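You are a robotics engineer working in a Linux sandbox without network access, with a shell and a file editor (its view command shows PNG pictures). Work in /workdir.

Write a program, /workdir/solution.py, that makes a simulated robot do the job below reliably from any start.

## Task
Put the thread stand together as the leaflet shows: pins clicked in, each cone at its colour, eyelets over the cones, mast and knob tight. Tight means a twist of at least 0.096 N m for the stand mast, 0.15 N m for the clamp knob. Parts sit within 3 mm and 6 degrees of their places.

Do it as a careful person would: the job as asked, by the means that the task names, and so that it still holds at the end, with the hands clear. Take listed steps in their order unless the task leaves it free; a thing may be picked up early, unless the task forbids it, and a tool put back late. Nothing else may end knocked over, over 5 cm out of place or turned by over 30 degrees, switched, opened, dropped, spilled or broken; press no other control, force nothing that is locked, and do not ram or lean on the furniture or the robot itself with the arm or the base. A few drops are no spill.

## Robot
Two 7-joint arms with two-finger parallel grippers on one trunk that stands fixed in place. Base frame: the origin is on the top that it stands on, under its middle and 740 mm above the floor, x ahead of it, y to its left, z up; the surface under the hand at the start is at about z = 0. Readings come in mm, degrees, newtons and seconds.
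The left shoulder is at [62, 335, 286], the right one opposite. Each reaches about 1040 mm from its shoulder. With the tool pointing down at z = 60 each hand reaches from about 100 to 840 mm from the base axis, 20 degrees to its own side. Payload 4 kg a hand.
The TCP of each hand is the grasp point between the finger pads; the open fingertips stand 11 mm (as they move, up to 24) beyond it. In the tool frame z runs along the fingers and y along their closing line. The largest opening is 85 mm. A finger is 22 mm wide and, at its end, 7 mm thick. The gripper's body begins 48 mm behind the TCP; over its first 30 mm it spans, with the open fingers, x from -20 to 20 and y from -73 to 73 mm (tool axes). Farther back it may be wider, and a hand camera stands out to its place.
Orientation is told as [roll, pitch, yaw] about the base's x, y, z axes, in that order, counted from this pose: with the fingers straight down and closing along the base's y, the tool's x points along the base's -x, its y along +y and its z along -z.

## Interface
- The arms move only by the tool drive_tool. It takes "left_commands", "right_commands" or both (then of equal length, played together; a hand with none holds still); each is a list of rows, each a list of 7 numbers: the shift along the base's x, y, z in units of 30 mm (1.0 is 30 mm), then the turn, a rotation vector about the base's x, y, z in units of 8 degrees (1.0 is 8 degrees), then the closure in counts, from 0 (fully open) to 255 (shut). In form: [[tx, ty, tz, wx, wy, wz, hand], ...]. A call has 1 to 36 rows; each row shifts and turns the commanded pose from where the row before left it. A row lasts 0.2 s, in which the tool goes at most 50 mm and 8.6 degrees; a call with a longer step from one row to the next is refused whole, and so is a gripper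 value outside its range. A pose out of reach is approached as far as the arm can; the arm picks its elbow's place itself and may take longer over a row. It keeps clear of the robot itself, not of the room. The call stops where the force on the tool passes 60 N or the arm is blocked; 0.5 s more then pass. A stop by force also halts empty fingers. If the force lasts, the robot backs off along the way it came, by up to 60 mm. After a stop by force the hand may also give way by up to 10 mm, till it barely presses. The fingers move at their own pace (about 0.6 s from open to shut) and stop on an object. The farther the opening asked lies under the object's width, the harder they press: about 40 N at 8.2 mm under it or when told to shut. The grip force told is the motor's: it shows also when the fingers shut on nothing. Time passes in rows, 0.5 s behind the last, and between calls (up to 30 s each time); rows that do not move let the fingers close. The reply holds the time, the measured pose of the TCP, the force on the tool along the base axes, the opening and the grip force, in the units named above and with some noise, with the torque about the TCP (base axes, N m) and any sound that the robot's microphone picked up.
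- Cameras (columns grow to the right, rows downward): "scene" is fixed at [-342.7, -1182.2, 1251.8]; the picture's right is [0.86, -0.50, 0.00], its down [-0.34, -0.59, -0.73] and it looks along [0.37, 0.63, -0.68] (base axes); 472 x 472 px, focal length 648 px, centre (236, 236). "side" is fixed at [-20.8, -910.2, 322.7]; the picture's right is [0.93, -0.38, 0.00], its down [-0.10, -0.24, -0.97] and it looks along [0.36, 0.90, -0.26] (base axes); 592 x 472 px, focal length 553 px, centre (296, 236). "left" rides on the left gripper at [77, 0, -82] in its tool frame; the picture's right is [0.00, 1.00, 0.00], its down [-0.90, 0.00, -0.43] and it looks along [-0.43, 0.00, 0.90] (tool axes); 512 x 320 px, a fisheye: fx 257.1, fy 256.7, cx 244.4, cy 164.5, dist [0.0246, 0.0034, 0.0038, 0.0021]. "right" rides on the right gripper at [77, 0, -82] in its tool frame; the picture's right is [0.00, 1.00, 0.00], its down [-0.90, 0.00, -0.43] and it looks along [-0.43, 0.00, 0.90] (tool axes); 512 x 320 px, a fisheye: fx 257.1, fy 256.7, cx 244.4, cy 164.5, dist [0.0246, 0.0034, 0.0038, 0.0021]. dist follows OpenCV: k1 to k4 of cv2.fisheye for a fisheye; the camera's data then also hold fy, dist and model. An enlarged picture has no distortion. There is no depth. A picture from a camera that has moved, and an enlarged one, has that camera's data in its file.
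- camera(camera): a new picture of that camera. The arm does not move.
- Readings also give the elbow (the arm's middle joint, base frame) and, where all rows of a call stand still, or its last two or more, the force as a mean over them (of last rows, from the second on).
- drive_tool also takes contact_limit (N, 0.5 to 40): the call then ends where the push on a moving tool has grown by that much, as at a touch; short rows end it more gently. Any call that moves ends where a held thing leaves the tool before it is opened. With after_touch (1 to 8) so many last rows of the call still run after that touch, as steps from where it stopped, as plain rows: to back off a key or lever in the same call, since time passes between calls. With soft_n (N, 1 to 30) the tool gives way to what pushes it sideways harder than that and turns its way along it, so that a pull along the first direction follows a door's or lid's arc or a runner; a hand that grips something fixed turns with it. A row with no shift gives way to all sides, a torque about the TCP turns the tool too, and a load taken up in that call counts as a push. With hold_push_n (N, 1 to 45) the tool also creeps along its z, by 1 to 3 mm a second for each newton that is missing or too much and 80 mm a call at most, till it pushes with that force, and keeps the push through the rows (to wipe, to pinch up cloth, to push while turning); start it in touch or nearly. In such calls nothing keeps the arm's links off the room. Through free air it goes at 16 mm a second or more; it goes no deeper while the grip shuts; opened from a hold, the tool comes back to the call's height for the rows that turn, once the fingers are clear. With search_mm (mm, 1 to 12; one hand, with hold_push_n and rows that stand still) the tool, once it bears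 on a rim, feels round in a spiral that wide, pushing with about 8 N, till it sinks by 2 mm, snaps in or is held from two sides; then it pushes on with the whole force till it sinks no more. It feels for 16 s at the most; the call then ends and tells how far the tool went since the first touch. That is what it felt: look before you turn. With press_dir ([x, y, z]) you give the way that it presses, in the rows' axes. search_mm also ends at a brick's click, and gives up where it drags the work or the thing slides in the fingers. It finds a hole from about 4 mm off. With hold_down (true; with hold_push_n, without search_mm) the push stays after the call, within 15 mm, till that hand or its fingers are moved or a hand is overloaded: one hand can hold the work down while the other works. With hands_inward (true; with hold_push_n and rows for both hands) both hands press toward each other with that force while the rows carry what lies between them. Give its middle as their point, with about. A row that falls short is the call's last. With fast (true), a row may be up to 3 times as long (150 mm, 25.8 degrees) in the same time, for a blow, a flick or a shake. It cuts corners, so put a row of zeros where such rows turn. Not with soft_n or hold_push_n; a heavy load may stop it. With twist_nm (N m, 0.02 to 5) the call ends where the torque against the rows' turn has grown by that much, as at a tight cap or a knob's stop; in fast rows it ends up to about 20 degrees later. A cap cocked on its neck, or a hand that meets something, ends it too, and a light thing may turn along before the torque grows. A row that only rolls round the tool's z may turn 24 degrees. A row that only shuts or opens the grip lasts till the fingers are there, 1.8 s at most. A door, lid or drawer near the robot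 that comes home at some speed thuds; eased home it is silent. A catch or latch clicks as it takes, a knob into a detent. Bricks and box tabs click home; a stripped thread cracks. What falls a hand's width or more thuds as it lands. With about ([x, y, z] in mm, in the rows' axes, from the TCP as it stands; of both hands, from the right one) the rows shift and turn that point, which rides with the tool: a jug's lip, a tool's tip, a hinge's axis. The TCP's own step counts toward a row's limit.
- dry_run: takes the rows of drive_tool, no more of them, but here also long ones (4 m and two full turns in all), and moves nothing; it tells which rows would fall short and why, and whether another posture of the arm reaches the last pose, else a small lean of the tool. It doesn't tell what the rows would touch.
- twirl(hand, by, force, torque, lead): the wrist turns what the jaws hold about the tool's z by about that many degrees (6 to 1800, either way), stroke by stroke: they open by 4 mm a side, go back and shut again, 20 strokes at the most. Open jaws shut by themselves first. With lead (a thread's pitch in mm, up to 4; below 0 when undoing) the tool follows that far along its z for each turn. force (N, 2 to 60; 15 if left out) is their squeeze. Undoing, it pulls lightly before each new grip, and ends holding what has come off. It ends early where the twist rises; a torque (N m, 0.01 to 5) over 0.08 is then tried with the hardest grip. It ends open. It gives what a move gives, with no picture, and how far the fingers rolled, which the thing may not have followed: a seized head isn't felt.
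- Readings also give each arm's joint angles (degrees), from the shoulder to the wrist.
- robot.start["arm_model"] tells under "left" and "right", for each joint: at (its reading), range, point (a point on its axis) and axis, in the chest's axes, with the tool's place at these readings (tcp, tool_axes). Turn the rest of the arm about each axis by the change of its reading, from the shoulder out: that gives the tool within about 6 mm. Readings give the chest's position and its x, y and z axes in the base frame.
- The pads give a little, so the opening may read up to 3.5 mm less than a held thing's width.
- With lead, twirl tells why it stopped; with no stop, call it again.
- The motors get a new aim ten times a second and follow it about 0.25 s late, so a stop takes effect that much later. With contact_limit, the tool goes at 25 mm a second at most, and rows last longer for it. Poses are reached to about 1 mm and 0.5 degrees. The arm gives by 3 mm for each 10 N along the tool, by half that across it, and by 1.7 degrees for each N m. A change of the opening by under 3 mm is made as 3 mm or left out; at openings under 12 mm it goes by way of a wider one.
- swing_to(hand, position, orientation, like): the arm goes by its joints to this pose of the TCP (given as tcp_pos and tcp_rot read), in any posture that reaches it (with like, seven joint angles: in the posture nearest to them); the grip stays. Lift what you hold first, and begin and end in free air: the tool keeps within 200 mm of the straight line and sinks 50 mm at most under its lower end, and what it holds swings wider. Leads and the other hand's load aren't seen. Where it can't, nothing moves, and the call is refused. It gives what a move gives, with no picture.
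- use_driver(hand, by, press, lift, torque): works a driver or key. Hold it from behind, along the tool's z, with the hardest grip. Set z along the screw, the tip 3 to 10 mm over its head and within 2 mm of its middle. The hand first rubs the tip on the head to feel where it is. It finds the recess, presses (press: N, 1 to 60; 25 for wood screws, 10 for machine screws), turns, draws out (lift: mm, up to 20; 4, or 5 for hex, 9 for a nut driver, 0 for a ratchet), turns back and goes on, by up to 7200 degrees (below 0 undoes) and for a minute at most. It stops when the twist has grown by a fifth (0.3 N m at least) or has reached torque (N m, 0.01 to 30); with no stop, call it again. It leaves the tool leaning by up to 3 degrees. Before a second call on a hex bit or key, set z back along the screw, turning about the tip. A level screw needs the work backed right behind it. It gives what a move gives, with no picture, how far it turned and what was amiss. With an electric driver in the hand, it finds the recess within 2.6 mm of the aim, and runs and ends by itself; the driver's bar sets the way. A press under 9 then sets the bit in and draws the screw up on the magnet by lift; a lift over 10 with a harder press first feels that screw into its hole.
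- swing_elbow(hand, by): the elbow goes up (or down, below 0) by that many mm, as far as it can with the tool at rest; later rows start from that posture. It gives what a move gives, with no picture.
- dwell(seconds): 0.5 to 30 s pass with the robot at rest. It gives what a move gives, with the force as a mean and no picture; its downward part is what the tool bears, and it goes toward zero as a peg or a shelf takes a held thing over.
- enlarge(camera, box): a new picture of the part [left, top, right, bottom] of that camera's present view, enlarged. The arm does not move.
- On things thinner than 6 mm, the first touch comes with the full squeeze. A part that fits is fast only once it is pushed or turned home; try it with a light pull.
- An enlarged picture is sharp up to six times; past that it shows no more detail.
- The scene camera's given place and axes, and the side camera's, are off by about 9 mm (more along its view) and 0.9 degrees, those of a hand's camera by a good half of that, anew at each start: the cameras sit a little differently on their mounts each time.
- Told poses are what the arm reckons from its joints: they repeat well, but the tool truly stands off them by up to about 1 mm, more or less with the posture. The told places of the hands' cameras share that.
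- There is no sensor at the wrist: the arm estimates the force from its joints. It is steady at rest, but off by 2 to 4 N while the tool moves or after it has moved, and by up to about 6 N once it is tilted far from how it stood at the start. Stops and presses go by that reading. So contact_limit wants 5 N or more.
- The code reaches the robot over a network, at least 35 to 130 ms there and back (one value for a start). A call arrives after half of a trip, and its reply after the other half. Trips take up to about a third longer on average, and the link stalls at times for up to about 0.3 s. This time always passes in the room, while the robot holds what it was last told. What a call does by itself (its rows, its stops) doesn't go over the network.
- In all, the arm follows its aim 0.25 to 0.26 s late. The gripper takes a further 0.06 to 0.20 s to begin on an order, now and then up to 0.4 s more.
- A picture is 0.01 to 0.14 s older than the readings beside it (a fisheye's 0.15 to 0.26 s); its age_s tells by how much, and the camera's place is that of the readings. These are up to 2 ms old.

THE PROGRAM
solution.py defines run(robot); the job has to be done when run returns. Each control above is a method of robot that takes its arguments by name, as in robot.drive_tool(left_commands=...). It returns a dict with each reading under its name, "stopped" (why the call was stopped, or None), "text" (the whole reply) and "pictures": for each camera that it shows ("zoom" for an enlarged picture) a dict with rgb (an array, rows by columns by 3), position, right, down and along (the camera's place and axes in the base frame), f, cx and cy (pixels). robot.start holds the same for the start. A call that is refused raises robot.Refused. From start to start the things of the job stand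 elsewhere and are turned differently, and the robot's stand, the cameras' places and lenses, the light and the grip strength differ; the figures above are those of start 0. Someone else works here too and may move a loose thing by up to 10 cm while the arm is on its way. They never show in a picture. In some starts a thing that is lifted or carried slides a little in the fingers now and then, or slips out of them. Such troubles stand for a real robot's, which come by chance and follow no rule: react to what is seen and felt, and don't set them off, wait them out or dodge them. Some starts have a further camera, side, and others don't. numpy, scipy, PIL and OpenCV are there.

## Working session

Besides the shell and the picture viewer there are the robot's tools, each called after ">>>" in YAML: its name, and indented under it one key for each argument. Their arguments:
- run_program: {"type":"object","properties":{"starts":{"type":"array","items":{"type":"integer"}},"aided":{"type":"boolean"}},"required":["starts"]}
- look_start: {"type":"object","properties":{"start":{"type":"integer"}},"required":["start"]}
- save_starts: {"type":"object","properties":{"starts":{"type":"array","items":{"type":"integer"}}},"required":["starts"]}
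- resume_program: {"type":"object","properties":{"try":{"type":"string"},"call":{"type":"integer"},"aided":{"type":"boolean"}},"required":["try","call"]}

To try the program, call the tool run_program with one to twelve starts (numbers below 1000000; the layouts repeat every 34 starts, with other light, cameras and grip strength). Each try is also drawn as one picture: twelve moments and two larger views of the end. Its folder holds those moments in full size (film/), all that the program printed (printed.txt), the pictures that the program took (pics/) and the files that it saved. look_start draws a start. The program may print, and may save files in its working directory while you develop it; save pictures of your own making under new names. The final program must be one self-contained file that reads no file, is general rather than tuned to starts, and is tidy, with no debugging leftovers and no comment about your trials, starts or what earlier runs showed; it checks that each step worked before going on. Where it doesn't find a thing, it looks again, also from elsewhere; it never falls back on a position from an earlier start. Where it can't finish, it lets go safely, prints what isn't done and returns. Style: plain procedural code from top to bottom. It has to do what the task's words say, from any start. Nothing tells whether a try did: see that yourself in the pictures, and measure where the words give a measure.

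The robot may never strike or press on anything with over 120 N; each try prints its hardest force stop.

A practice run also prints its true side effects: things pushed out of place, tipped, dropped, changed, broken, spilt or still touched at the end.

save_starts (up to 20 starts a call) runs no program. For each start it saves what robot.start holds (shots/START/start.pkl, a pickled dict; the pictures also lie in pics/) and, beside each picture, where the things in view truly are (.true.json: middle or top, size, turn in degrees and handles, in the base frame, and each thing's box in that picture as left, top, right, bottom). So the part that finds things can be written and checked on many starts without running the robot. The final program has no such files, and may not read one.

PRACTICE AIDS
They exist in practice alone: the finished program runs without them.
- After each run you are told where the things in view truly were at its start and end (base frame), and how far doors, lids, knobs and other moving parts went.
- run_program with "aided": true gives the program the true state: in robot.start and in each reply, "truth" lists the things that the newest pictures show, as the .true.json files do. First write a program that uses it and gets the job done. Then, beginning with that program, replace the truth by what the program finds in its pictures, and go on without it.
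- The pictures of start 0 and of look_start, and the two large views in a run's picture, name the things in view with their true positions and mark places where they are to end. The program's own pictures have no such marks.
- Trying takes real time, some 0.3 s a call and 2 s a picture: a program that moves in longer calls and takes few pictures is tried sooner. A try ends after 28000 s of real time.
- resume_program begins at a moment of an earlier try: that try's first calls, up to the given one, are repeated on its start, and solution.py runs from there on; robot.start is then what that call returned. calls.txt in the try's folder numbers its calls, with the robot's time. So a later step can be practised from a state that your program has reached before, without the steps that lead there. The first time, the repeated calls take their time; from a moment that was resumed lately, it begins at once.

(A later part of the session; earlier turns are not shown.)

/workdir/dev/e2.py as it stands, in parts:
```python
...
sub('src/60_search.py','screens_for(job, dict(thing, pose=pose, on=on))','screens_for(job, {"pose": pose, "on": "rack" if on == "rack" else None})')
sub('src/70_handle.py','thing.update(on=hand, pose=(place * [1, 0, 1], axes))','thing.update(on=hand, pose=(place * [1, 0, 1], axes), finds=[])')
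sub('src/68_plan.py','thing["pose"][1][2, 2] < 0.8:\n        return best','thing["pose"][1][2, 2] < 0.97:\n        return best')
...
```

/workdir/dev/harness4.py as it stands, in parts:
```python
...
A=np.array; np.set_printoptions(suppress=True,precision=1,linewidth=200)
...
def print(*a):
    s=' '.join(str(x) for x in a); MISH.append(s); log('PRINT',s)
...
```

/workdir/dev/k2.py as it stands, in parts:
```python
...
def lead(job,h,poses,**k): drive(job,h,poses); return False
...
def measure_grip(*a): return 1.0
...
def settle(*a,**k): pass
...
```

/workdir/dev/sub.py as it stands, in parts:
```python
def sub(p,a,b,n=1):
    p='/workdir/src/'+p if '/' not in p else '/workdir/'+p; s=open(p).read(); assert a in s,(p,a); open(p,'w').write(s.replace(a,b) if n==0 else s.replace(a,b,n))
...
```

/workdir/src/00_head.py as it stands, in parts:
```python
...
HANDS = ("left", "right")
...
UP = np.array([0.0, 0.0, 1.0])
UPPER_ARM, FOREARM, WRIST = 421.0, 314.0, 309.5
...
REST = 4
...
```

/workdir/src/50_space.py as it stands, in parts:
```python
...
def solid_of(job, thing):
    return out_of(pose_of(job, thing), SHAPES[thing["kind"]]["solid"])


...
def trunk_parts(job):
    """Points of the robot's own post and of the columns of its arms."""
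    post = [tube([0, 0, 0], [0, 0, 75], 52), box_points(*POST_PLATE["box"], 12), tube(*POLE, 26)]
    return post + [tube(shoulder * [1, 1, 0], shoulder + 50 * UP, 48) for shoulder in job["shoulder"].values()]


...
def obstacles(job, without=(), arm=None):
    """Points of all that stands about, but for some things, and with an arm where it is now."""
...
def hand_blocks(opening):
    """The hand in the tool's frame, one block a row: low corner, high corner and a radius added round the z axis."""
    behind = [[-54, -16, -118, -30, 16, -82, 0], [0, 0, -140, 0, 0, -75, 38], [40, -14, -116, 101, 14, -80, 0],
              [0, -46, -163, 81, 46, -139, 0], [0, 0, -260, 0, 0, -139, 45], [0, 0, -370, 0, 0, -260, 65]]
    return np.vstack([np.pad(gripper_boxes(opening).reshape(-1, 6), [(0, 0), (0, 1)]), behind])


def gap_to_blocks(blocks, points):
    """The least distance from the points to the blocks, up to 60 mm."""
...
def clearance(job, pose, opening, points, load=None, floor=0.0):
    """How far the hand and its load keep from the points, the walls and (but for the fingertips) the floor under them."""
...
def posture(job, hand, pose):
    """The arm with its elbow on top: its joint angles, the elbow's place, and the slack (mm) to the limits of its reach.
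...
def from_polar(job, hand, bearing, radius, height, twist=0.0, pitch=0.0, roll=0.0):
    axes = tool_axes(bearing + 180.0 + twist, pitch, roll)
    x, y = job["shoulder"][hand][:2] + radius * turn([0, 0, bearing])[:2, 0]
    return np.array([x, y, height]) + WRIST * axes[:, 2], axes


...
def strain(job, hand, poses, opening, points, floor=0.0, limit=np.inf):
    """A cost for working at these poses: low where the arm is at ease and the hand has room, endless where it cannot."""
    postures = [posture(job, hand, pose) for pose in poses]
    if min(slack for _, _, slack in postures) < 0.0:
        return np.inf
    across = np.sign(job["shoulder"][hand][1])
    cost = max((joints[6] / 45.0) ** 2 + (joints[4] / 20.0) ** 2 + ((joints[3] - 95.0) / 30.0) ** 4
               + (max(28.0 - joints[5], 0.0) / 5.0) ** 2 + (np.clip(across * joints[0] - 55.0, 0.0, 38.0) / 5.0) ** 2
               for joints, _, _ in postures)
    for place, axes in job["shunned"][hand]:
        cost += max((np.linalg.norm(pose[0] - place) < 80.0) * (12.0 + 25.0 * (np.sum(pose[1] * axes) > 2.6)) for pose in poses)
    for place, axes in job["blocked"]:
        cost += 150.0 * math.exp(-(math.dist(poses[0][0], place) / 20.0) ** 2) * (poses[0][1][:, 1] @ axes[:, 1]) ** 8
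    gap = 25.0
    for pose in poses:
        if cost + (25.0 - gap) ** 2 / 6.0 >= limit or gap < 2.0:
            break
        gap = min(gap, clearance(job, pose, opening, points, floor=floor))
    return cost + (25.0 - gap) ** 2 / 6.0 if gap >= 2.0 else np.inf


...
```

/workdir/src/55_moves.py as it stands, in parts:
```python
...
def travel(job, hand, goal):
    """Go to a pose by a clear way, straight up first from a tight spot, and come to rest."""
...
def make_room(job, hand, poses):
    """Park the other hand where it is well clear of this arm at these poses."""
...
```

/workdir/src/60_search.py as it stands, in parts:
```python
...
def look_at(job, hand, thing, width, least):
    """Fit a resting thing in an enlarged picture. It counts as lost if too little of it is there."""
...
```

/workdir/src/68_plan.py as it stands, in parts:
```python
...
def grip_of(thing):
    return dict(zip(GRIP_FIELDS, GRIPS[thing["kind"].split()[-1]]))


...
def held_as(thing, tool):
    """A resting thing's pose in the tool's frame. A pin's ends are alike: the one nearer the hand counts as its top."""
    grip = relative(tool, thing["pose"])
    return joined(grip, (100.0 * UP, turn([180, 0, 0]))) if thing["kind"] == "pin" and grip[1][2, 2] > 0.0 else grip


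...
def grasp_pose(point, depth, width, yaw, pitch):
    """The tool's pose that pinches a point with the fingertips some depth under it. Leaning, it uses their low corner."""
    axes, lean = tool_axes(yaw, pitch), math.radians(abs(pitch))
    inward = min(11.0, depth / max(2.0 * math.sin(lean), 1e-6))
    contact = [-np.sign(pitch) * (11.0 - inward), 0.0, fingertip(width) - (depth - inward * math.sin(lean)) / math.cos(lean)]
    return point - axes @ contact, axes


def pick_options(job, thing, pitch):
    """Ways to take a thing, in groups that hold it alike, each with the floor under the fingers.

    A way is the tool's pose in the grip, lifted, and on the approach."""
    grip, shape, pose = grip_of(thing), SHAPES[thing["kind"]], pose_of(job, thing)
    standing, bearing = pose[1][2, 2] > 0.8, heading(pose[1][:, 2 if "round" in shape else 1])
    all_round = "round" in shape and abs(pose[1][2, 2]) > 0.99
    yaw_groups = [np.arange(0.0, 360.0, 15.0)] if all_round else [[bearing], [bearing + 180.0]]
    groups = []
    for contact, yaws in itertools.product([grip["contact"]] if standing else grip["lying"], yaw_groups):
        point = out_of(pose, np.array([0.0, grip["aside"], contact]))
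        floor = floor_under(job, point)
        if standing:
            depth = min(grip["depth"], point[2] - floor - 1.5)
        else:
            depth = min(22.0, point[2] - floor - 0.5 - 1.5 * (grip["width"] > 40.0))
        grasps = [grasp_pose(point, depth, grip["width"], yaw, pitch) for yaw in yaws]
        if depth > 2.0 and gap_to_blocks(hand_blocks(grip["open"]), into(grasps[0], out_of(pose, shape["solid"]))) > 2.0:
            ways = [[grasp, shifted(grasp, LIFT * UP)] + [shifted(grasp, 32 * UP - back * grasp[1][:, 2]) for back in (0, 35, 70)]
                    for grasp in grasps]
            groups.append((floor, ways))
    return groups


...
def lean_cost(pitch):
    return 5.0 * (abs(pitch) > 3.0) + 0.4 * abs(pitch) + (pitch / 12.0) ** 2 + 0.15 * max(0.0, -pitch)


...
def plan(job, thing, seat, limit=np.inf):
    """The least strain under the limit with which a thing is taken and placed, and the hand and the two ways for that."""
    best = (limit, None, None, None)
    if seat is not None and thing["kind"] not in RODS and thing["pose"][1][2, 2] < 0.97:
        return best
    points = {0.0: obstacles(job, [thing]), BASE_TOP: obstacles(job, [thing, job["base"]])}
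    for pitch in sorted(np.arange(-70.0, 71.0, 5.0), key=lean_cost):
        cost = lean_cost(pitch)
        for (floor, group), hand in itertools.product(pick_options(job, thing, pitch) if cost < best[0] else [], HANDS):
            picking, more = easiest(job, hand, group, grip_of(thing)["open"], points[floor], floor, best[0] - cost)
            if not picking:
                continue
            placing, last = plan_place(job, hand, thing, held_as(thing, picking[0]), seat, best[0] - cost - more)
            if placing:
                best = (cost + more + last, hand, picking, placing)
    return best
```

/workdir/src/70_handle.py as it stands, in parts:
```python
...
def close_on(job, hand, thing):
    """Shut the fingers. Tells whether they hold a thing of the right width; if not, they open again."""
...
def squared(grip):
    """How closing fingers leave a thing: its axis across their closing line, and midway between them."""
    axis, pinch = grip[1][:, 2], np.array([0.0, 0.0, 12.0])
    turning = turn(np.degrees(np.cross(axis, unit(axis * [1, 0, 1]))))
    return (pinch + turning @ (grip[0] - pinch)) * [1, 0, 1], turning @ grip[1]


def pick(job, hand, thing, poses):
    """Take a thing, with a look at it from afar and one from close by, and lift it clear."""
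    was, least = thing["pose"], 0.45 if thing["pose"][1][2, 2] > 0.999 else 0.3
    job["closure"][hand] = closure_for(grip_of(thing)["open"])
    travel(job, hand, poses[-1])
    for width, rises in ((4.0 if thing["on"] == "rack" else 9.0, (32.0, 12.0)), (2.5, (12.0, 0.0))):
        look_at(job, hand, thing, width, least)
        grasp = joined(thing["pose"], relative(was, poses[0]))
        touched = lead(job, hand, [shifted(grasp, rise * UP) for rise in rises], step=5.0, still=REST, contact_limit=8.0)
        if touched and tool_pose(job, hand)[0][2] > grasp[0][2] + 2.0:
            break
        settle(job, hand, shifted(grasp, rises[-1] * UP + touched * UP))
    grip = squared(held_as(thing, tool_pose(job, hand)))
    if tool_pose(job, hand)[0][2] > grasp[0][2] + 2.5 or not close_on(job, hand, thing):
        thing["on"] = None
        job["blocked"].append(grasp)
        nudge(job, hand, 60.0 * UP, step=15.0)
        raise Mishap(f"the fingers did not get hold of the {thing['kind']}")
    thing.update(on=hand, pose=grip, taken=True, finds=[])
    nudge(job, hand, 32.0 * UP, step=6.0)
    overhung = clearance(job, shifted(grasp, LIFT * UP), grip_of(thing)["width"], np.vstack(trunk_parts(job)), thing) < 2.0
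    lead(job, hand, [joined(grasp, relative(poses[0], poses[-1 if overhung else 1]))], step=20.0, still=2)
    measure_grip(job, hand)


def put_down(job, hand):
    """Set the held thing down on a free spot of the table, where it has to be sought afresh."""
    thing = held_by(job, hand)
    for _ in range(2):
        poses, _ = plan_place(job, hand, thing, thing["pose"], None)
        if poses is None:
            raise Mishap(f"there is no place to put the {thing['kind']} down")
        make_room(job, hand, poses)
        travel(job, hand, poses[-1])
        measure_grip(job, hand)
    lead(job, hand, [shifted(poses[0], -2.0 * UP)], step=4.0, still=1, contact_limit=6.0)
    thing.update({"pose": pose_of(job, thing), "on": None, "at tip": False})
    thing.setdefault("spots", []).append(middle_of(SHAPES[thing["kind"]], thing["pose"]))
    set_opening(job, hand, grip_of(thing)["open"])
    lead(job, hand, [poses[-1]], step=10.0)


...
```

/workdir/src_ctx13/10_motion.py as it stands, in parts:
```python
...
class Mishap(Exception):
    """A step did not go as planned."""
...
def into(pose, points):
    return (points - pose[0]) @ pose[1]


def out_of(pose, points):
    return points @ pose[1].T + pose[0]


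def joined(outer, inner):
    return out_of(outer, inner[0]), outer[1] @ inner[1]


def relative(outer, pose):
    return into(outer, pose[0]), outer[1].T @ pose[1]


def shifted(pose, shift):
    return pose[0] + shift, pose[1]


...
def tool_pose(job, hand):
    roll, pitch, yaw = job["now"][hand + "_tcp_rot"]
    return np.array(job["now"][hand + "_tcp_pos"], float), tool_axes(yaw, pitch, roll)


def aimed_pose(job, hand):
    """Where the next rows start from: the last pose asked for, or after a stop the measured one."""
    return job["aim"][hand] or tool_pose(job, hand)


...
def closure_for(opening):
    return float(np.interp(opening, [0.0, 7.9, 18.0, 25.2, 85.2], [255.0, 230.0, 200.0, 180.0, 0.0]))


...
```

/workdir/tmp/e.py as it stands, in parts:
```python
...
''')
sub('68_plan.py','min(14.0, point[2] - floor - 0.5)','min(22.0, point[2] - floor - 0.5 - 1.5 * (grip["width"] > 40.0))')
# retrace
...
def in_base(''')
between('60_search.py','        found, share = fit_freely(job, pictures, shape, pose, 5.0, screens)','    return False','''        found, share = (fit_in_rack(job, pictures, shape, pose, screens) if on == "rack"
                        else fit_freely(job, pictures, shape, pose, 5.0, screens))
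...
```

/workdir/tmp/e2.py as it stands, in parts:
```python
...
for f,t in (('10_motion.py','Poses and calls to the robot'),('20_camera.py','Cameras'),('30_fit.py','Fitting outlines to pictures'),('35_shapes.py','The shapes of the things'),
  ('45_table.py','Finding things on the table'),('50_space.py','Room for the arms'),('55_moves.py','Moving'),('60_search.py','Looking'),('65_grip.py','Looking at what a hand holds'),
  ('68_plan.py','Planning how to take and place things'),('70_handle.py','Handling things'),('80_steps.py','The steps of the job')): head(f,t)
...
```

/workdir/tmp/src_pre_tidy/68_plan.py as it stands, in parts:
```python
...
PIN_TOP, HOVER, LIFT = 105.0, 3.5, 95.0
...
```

```bash
cd /workdir && cat >> tmp/a.py <<'E'
print()
h='right'
for pitch,yaw in [(-45,-90),(-45,-100),(-45,-110),(-35,-100),(-30,-110),(45,90),(55,80),(55,70),(60,90),(-30,160),(-40,165),(-20,150)]:
        g=grasp_pose(A([187,-336,6.5]),5,43,yaw,pitch); p=[g,shifted(g,32*UP),shifted(g,32*UP-70*g[1][:,2])]
        c=[[round(clearance(j,q,74,P,floor=f)) for q in p] for j,P,f in ((J,leaf,-99),(J,rest,-99),(job,far,0))]
        print(pitch,yaw,c,[round(posture(job,h,q)[2]) for q in p],[round(posture(J,h,q)[2]) for q in p],posture(job,h,p[0])[0].round(),(g[0]-WRIST*g[1][:,2]).round())
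E
python3 tmp/a.py | tail -12
```

```text
-45 -90 [[8, 2, 0], [9, 9, 35], [10, 42, 60]] [6, 3, 49] [6, 3, 49] [-60.  51.   0. 142. -39.  34.  12.] [ 187. -109.  244.]
-45 -100 [[0, 1, 0], [11, 15, 47], [10, 42, 60]] [25, 22, 69] [25, 22, 69] [-53.  50.   0. 139. -33.  37.   7.] [ 226. -113.  244.]
-45 -110 [[0, 0, 0], [15, 25, 57], [10, 42, 60]] [42, 39, 87] [42, 39, 87] [-45.  50.   0. 136. -27.  40.   4.] [ 265. -123.  244.]
-35 -100 [[1, 3, 0], [13, 11, 34], [34, 60, 60]] [-16, -15, 31] [-16, -15, 31] [-48.  44.   0. 146. -43.  27.  12.] [ 219. -156.  280.]
-30 -110 [[0, 0, 0], [18, 16, 41], [38, 60, 60]] [-20, -17, 29] [-20, -17, 29] [-38.  41.   0. 147. -41.  24.  10.] [ 241. -186.  294.]
45 90 [[7, 2, 0], [9, 9, 35], [29, 60, 60]] [-69, -88, -88] [-69, -88, -88] [ -60.   51.    0.  142.  -39.   34. -168.] [ 187. -109.  244.]
55 80 [[0, 0, 0], [21, 21, 52], [22, 54, 60]] [-90, -98, -92] [-90, -98, -92] [ -56.   58.    0.  131.  -27.   47. -175.] [233. -76. 201.]
55 70 [[0, 0, 0], [29, 29, 60], [22, 54, 60]] [-97, -104, -91] [-97, -104, -91] [ -48.   57.    0.  128.  -24.   50. -177.] [277. -88. 201.]
60 90 [[7, 2, 0], [12, 13, 42], [16, 48, 60]] [-83, -91, -98] [-83, -91, -98] [ -65.   62.    0.  131.  -29.   48. -173.] [187. -57. 177.]
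-30 160 [[0, 0, 0], [60, 60, 60], [-8, -8, -20]] [-25, -19, -11] [31, 34, 82] [ 12.  40.   0. 138.   7.  32.   1.] [ 337. -390.  294.]
-40 165 [[0, 0, 0], [60, 60, 60], [-6, -6, -18]] [-18, -14, -10] [80, 79, 129] [ 10.  46.   0. 129.   4.  45.   1.] [ 386. -389.  263.]
-20 150 [[0, 0, 0], [54, 54, 60], [-8, -8, -20]] [-36, -26, -10] [-20, -14, 32] [ 15.  35.   0. 147.  16.  18.  -2.] [ 281. -391.  317.]
```

```bash
cd /workdir && python3 - <<'E'
import sys; sys.path.insert(0,'dev')
from sub import sub
sub('68_plan.py','''def pick_options(job, thing, pitch):
    """Ways to take a thing, in groups that hold it alike, each with the floor under the fingers.

    A way is the tool's pose in the grip, lifted, and on the approach."""
''','''def way_to(grasp, side):
    """The tool's pose in the grip, lifted, and on the approach. Round a corner it comes in low, with a step to the side."""
    near = shifted(grasp, (12.0 if side else 32.0) * UP + side * grasp[1][:, 1])
    approach = [shifted(near, -back * grasp[1][:, 2]) for back in np.arange(0.0, 106.0 if side else 71.0, 35.0)]
    return [grasp, approach[-1] if side else shifted(grasp, LIFT * UP), *approach]


def pick_options(job, thing, pitch, side=0.0):
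    """Ways to take a thing, in groups that hold it alike, each with the floor under the fingers."""
''')
sub('68_plan.py','''        if depth > 2.0 and gap_to_blocks(hand_blocks(grip["open"]), into(grasps[0], out_of(pose, shape["solid"]))) > 2.0:
            ways = [[grasp, shifted(grasp, LIFT * UP)] + [shifted(grasp, 32 * UP - back * grasp[1][:, 2]) for back in (0, 35, 70)]
                    for grasp in grasps]
            groups.append((floor, ways))
''','''        flat = solid[:, 2].max() < floor + 11.0
        if depth > 2.0 and gap_to_blocks(hand_blocks(grip["open"]), into(grasps[0], solid)) > 2.0 and (flat or not side):
            groups.append((floor, [way_to(grasp, side) for grasp in grasps]))
''')
sub('68_plan.py','''    groups = []
    for contact, yaws''','''    solid, groups = solid_of(job, thing), []
    for contact, yaws''')
sub('68_plan.py','''    for pitch in sorted(np.arange(-70.0, 71.0, 5.0), key=lean_cost):
        cost = lean_cost(pitch)
        for (floor, group), hand in itertools.product(pick_options(job, thing, pitch) if cost < best[0] else [], HANDS):''','''    for side, pitch in itertools.product((0.0, 30.0, -30.0), sorted(np.arange(-70.0, 71.0, 5.0), key=lean_cost)):
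        cost = lean_cost(pitch) + 5.0 * abs(side)
        for (floor, group), hand in itertools.product(pick_options(job, thing, pitch, side) if cost < best[0] else [], HANDS):''')
s=open('src/70_handle.py').read()
i=s.index('def pick('); j=s.index('def put_down(')
s=s[:i]+'''def pick(job, hand, thing, poses):
    """Take a thing, with a look at it from afar and one from close by, and lift it clear."""
    was, least = thing["pose"], 0.45 if thing["pose"][1][2, 2] > 0.999 else 0.3
    lifted, near, *_, far = (pose[0] - poses[0][0] for pose in poses[1:])
    job["closure"][hand] = closure_for(grip_of(thing)["open"])
    travel(job, hand, poses[-1])
    for width, shifts in ((4.0 if thing["on"] == "rack" else 9.0, (near, 12.0 * UP)), (2.5, (12.0 * UP, 0.0))):
        look_at(job, hand, thing, width, least)
        grasp = joined(thing["pose"], relative(was, poses[0]))
        touched = lead(job, hand, [shifted(grasp, shift) for shift in shifts], step=5.0, still=REST, contact_limit=8.0)
        if touched and tool_pose(job, hand)[0][2] > grasp[0][2] + 2.0:
            break
        settle(job, hand, shifted(grasp, shifts[-1] + touched * UP))
    grip = squared(held_as(thing, tool_pose(job, hand)))
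    if tool_pose(job, hand)[0][2] > grasp[0][2] + 2.5 or not close_on(job, hand, thing):
        thing["on"] = None
        job["blocked"].append(grasp)
        lead(job, hand, [shifted(aimed_pose(job, hand), shift) for shift in (12.0 * UP, near, lifted)], step=15.0)
        raise Mishap(f"the fingers did not get hold of the {thing['kind']}")
    thing.update(on=hand, pose=grip, taken=True, finds=[])
    lead(job, hand, [shifted(aimed_pose(job, hand), shift) for shift in (12.0 * UP, near)], step=7.0)
    overhung = clearance(job, shifted(grasp, lifted), grip_of(thing)["width"], np.vstack(trunk_parts(job)), thing) < 2.0
    lead(job, hand, [shifted(grasp, far if overhung else lifted)], step=20.0, still=2)
    measure_grip(job, hand)


'''+s[j:]
open('src/70_handle.py','w').write(s)
sub('50_space.py','''    for place, axes in job["shunned"][hand]:
        cost += max((np.linalg.norm(pose[0] - place) < 80.0) * (12.0 + 25.0 * (np.sum(pose[1] * axes) > 2.6)) for pose in poses)
''','''    failures = sum(max((math.dist(pose[0], place) < 80.0) * (0.4 + 0.6 * (np.sum(pose[1] * axes) > 2.6)) for pose in poses)
                   for place, axes in job["shunned"][hand])
    cost += 9.0 * (5.0 ** failures - 1.0)
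''')
sub('60_search.py','''        make_room(job, hand, poses)
        for pose in poses:
            if clearance(job, pose, 85.0, obstacles(job)) > 20.0:''','''        behind = from_polar(job, hand, -outward * 145.0, 290.0, 500.0)
        if job["edges"] and all(normal @ behind[0] < level for normal, level in job["edges"]):
            poses.append(behind)
        make_room(job, hand, poses)
        for pose in poses:
            if clearance(job, pose, 85.0, obstacles(job)) > 20.0:''')
E
time python3 dev/k2.py | tail -n +14
```

```text
the pad at the yellow mark
  pick pad left [ 187. -336.    0.] [60. -0.] [79. 67.  0. 45.  0. 68. 41.] slack 35
the pad at the yellow mark: the left hand has no clear way
  pick pad left [ 187. -336.    0.] [60. -0.] [79. 67.  0. 45.  0. 68. 41.] slack 35
the pad at the yellow mark: the left hand has no clear way
  pick pad left [-91.  32.   0.] [-60. -35.] [150.  43.   0. 138.  92.  35.  -2.] slack 28
the pad at the blue mark
  pick pad left [ 187. -336.    0.] [60. -0.] [79. 67.  0. 45.  0. 68. 41.] slack 35
the pad at the blue mark: the left hand has no clear way
  pick pad left [ 187. -336.    0.] [60. -0.] [79. 67.  0. 45.  0. 68. 41.] slack 35
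the pad at the blue mark: the left hand has no clear way
  pick pad left [ 187. -336.    0.] [60. -0.] [79. 67.  0. 45.  0. 68. 41.] slack 35
the pad at the blue mark: the left hand has no clear way
  pick pad left [ 187. -336.    0.] [60. -0.] [79. 67.  0. 45.  0. 68. 41.] slack 35
the pad at the blue mark: the left hand has no clear way
  pick pad left [ 187. -336.    0.] [60. -0.] [79. 67.  0. 45.  0. 68. 41.] slack 35
the pad at the blue mark: the left hand has no clear way
  pick pad left [ 187. -336.    0.] [60. -0.] [79. 67.  0. 45.  0. 68. 41.] slack 35
the pad at the blue mark: the left hand has no clear way
FAILED
the insert at the red mark
  pick insert left [473. 184.   0.] [150.  -0.] [ 19.  40.   0. 108.   0.  32.  11.] slack 59
the insert at the green mark
  pick insert left [501. 120.   0.] [120.  -0.] [26. 44.  0. 98.  0. 38. 34.] slack 78
the insert at the yellow mark
  pick insert left [722. 221.   0.] [165.  -0.] [ 9. 65.  0. 48.  0. 67.  6.] slack 42
the insert at the blue mark
  pick insert left [758.  12.   0.] [150.  15.] [24. 68.  0. 43. -2. 54.  7.] slack 31
the red cone
  pick red cone right [838. -96.   0.] [-165.   25.] [-17.  65.   0.  44.  -1.  45.   3.] slack 33
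the green cone
  pick green cone right [ 633. -133.    0.] [-165.   -0.] [-19.  53.   0.  68.   0.  60.   4.] slack 102
the yellow cone
  pick yellow cone left [652.  14.   0.] [150.  -0.] [28. 62.  0. 46.  0. 72.  2.] slack 36
the blue cone
  pick blue cone right [720. -97.   0.] [-165.   10.] [-20.  58.   0.  56.  -1.  56.   5.] slack 64
the mast
  pick mast left [  45. -145.    6.] [90. -0.] [92. 29.  0. 91.  0. 60. -2.] slack 82
the guide bar
  pick bar left [ 450. -141.    0.] [90. -0.] [49. 55.  0. 73.  0. 52. 41.] slack 120
the knob
  pick knob left [ 71. -83.   0.] [135.  -0.] [ 88.  39.   0. 113.   0.  28. -43.] slack 49
the knob: the right hand has no clear way
real	0m56.532s
user	0m56.121s
sys	0m0.515s
```

```bash
cd /workdir && wc -l src/*.py && ls dev
```

```text
    60 src/00_head.py
   118 src/10_motion.py
    54 src/20_camera.py
   190 src/30_fit.py
   110 src/35_shapes.py
    31 src/40_calibrate.py
   211 src/45_table.py
   223 src/50_space.py
   114 src/55_moves.py
   259 src/60_search.py
    69 src/65_grip.py
   186 src/68_plan.py
   204 src/70_handle.py
   320 src/80_steps.py
  2149 total
E
G
L
c1.py
cal1.py
cal2.py
d0.py
d1.py
d2.py
d3.py
d4.py
d5.py
e1.py
e10.py
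e11.py
e12.py
e13.py
e14.py
e2.py
e3.py
e4.py
e5.py
e6.py
e7.py
e8.py
e9.py
f0.py
f1.py
falls.txt
falls40.txt
g0.py
g1.py
g2.py
h1.py
h2.py
h3.py
h4.py
h5.py
h9.py
harness0.py
harness1.py
harness2.py
harness3.py
harness4.py
k1.py
k2.py
l1.py
l2.py
l3.py
lay.py
lib0.py
lib1.py
lint.py
lp.py
m.py
mont.py
off.py
p1.py
p2.py
p3.py
p4.py
p5.py
p6.py
p7.py
p8.py
pk.py
q1.py
q2.py
q3.py
q4.py
res.py
s1.py
sl.py
sub.py
t1.py
t2.py
t3.py
t4.py
t5.py
t6.py
t7.py
t8.py
tr.py
v1.py
v2.py
v3.py
x1.py
x10.py
x11.py
x12.py
x13.py
x14.py
x2.py
x3.py
x4.py
x5.py
x6.py
x7.py
x8.py
x9.py
```

>>> save_starts:
  starts: [5]

```text
shots/5: start.pkl, pics/000_scene.true.json, pics/000_right.true.json, pics/000_left.true.json, pics/000_side.true.json
```

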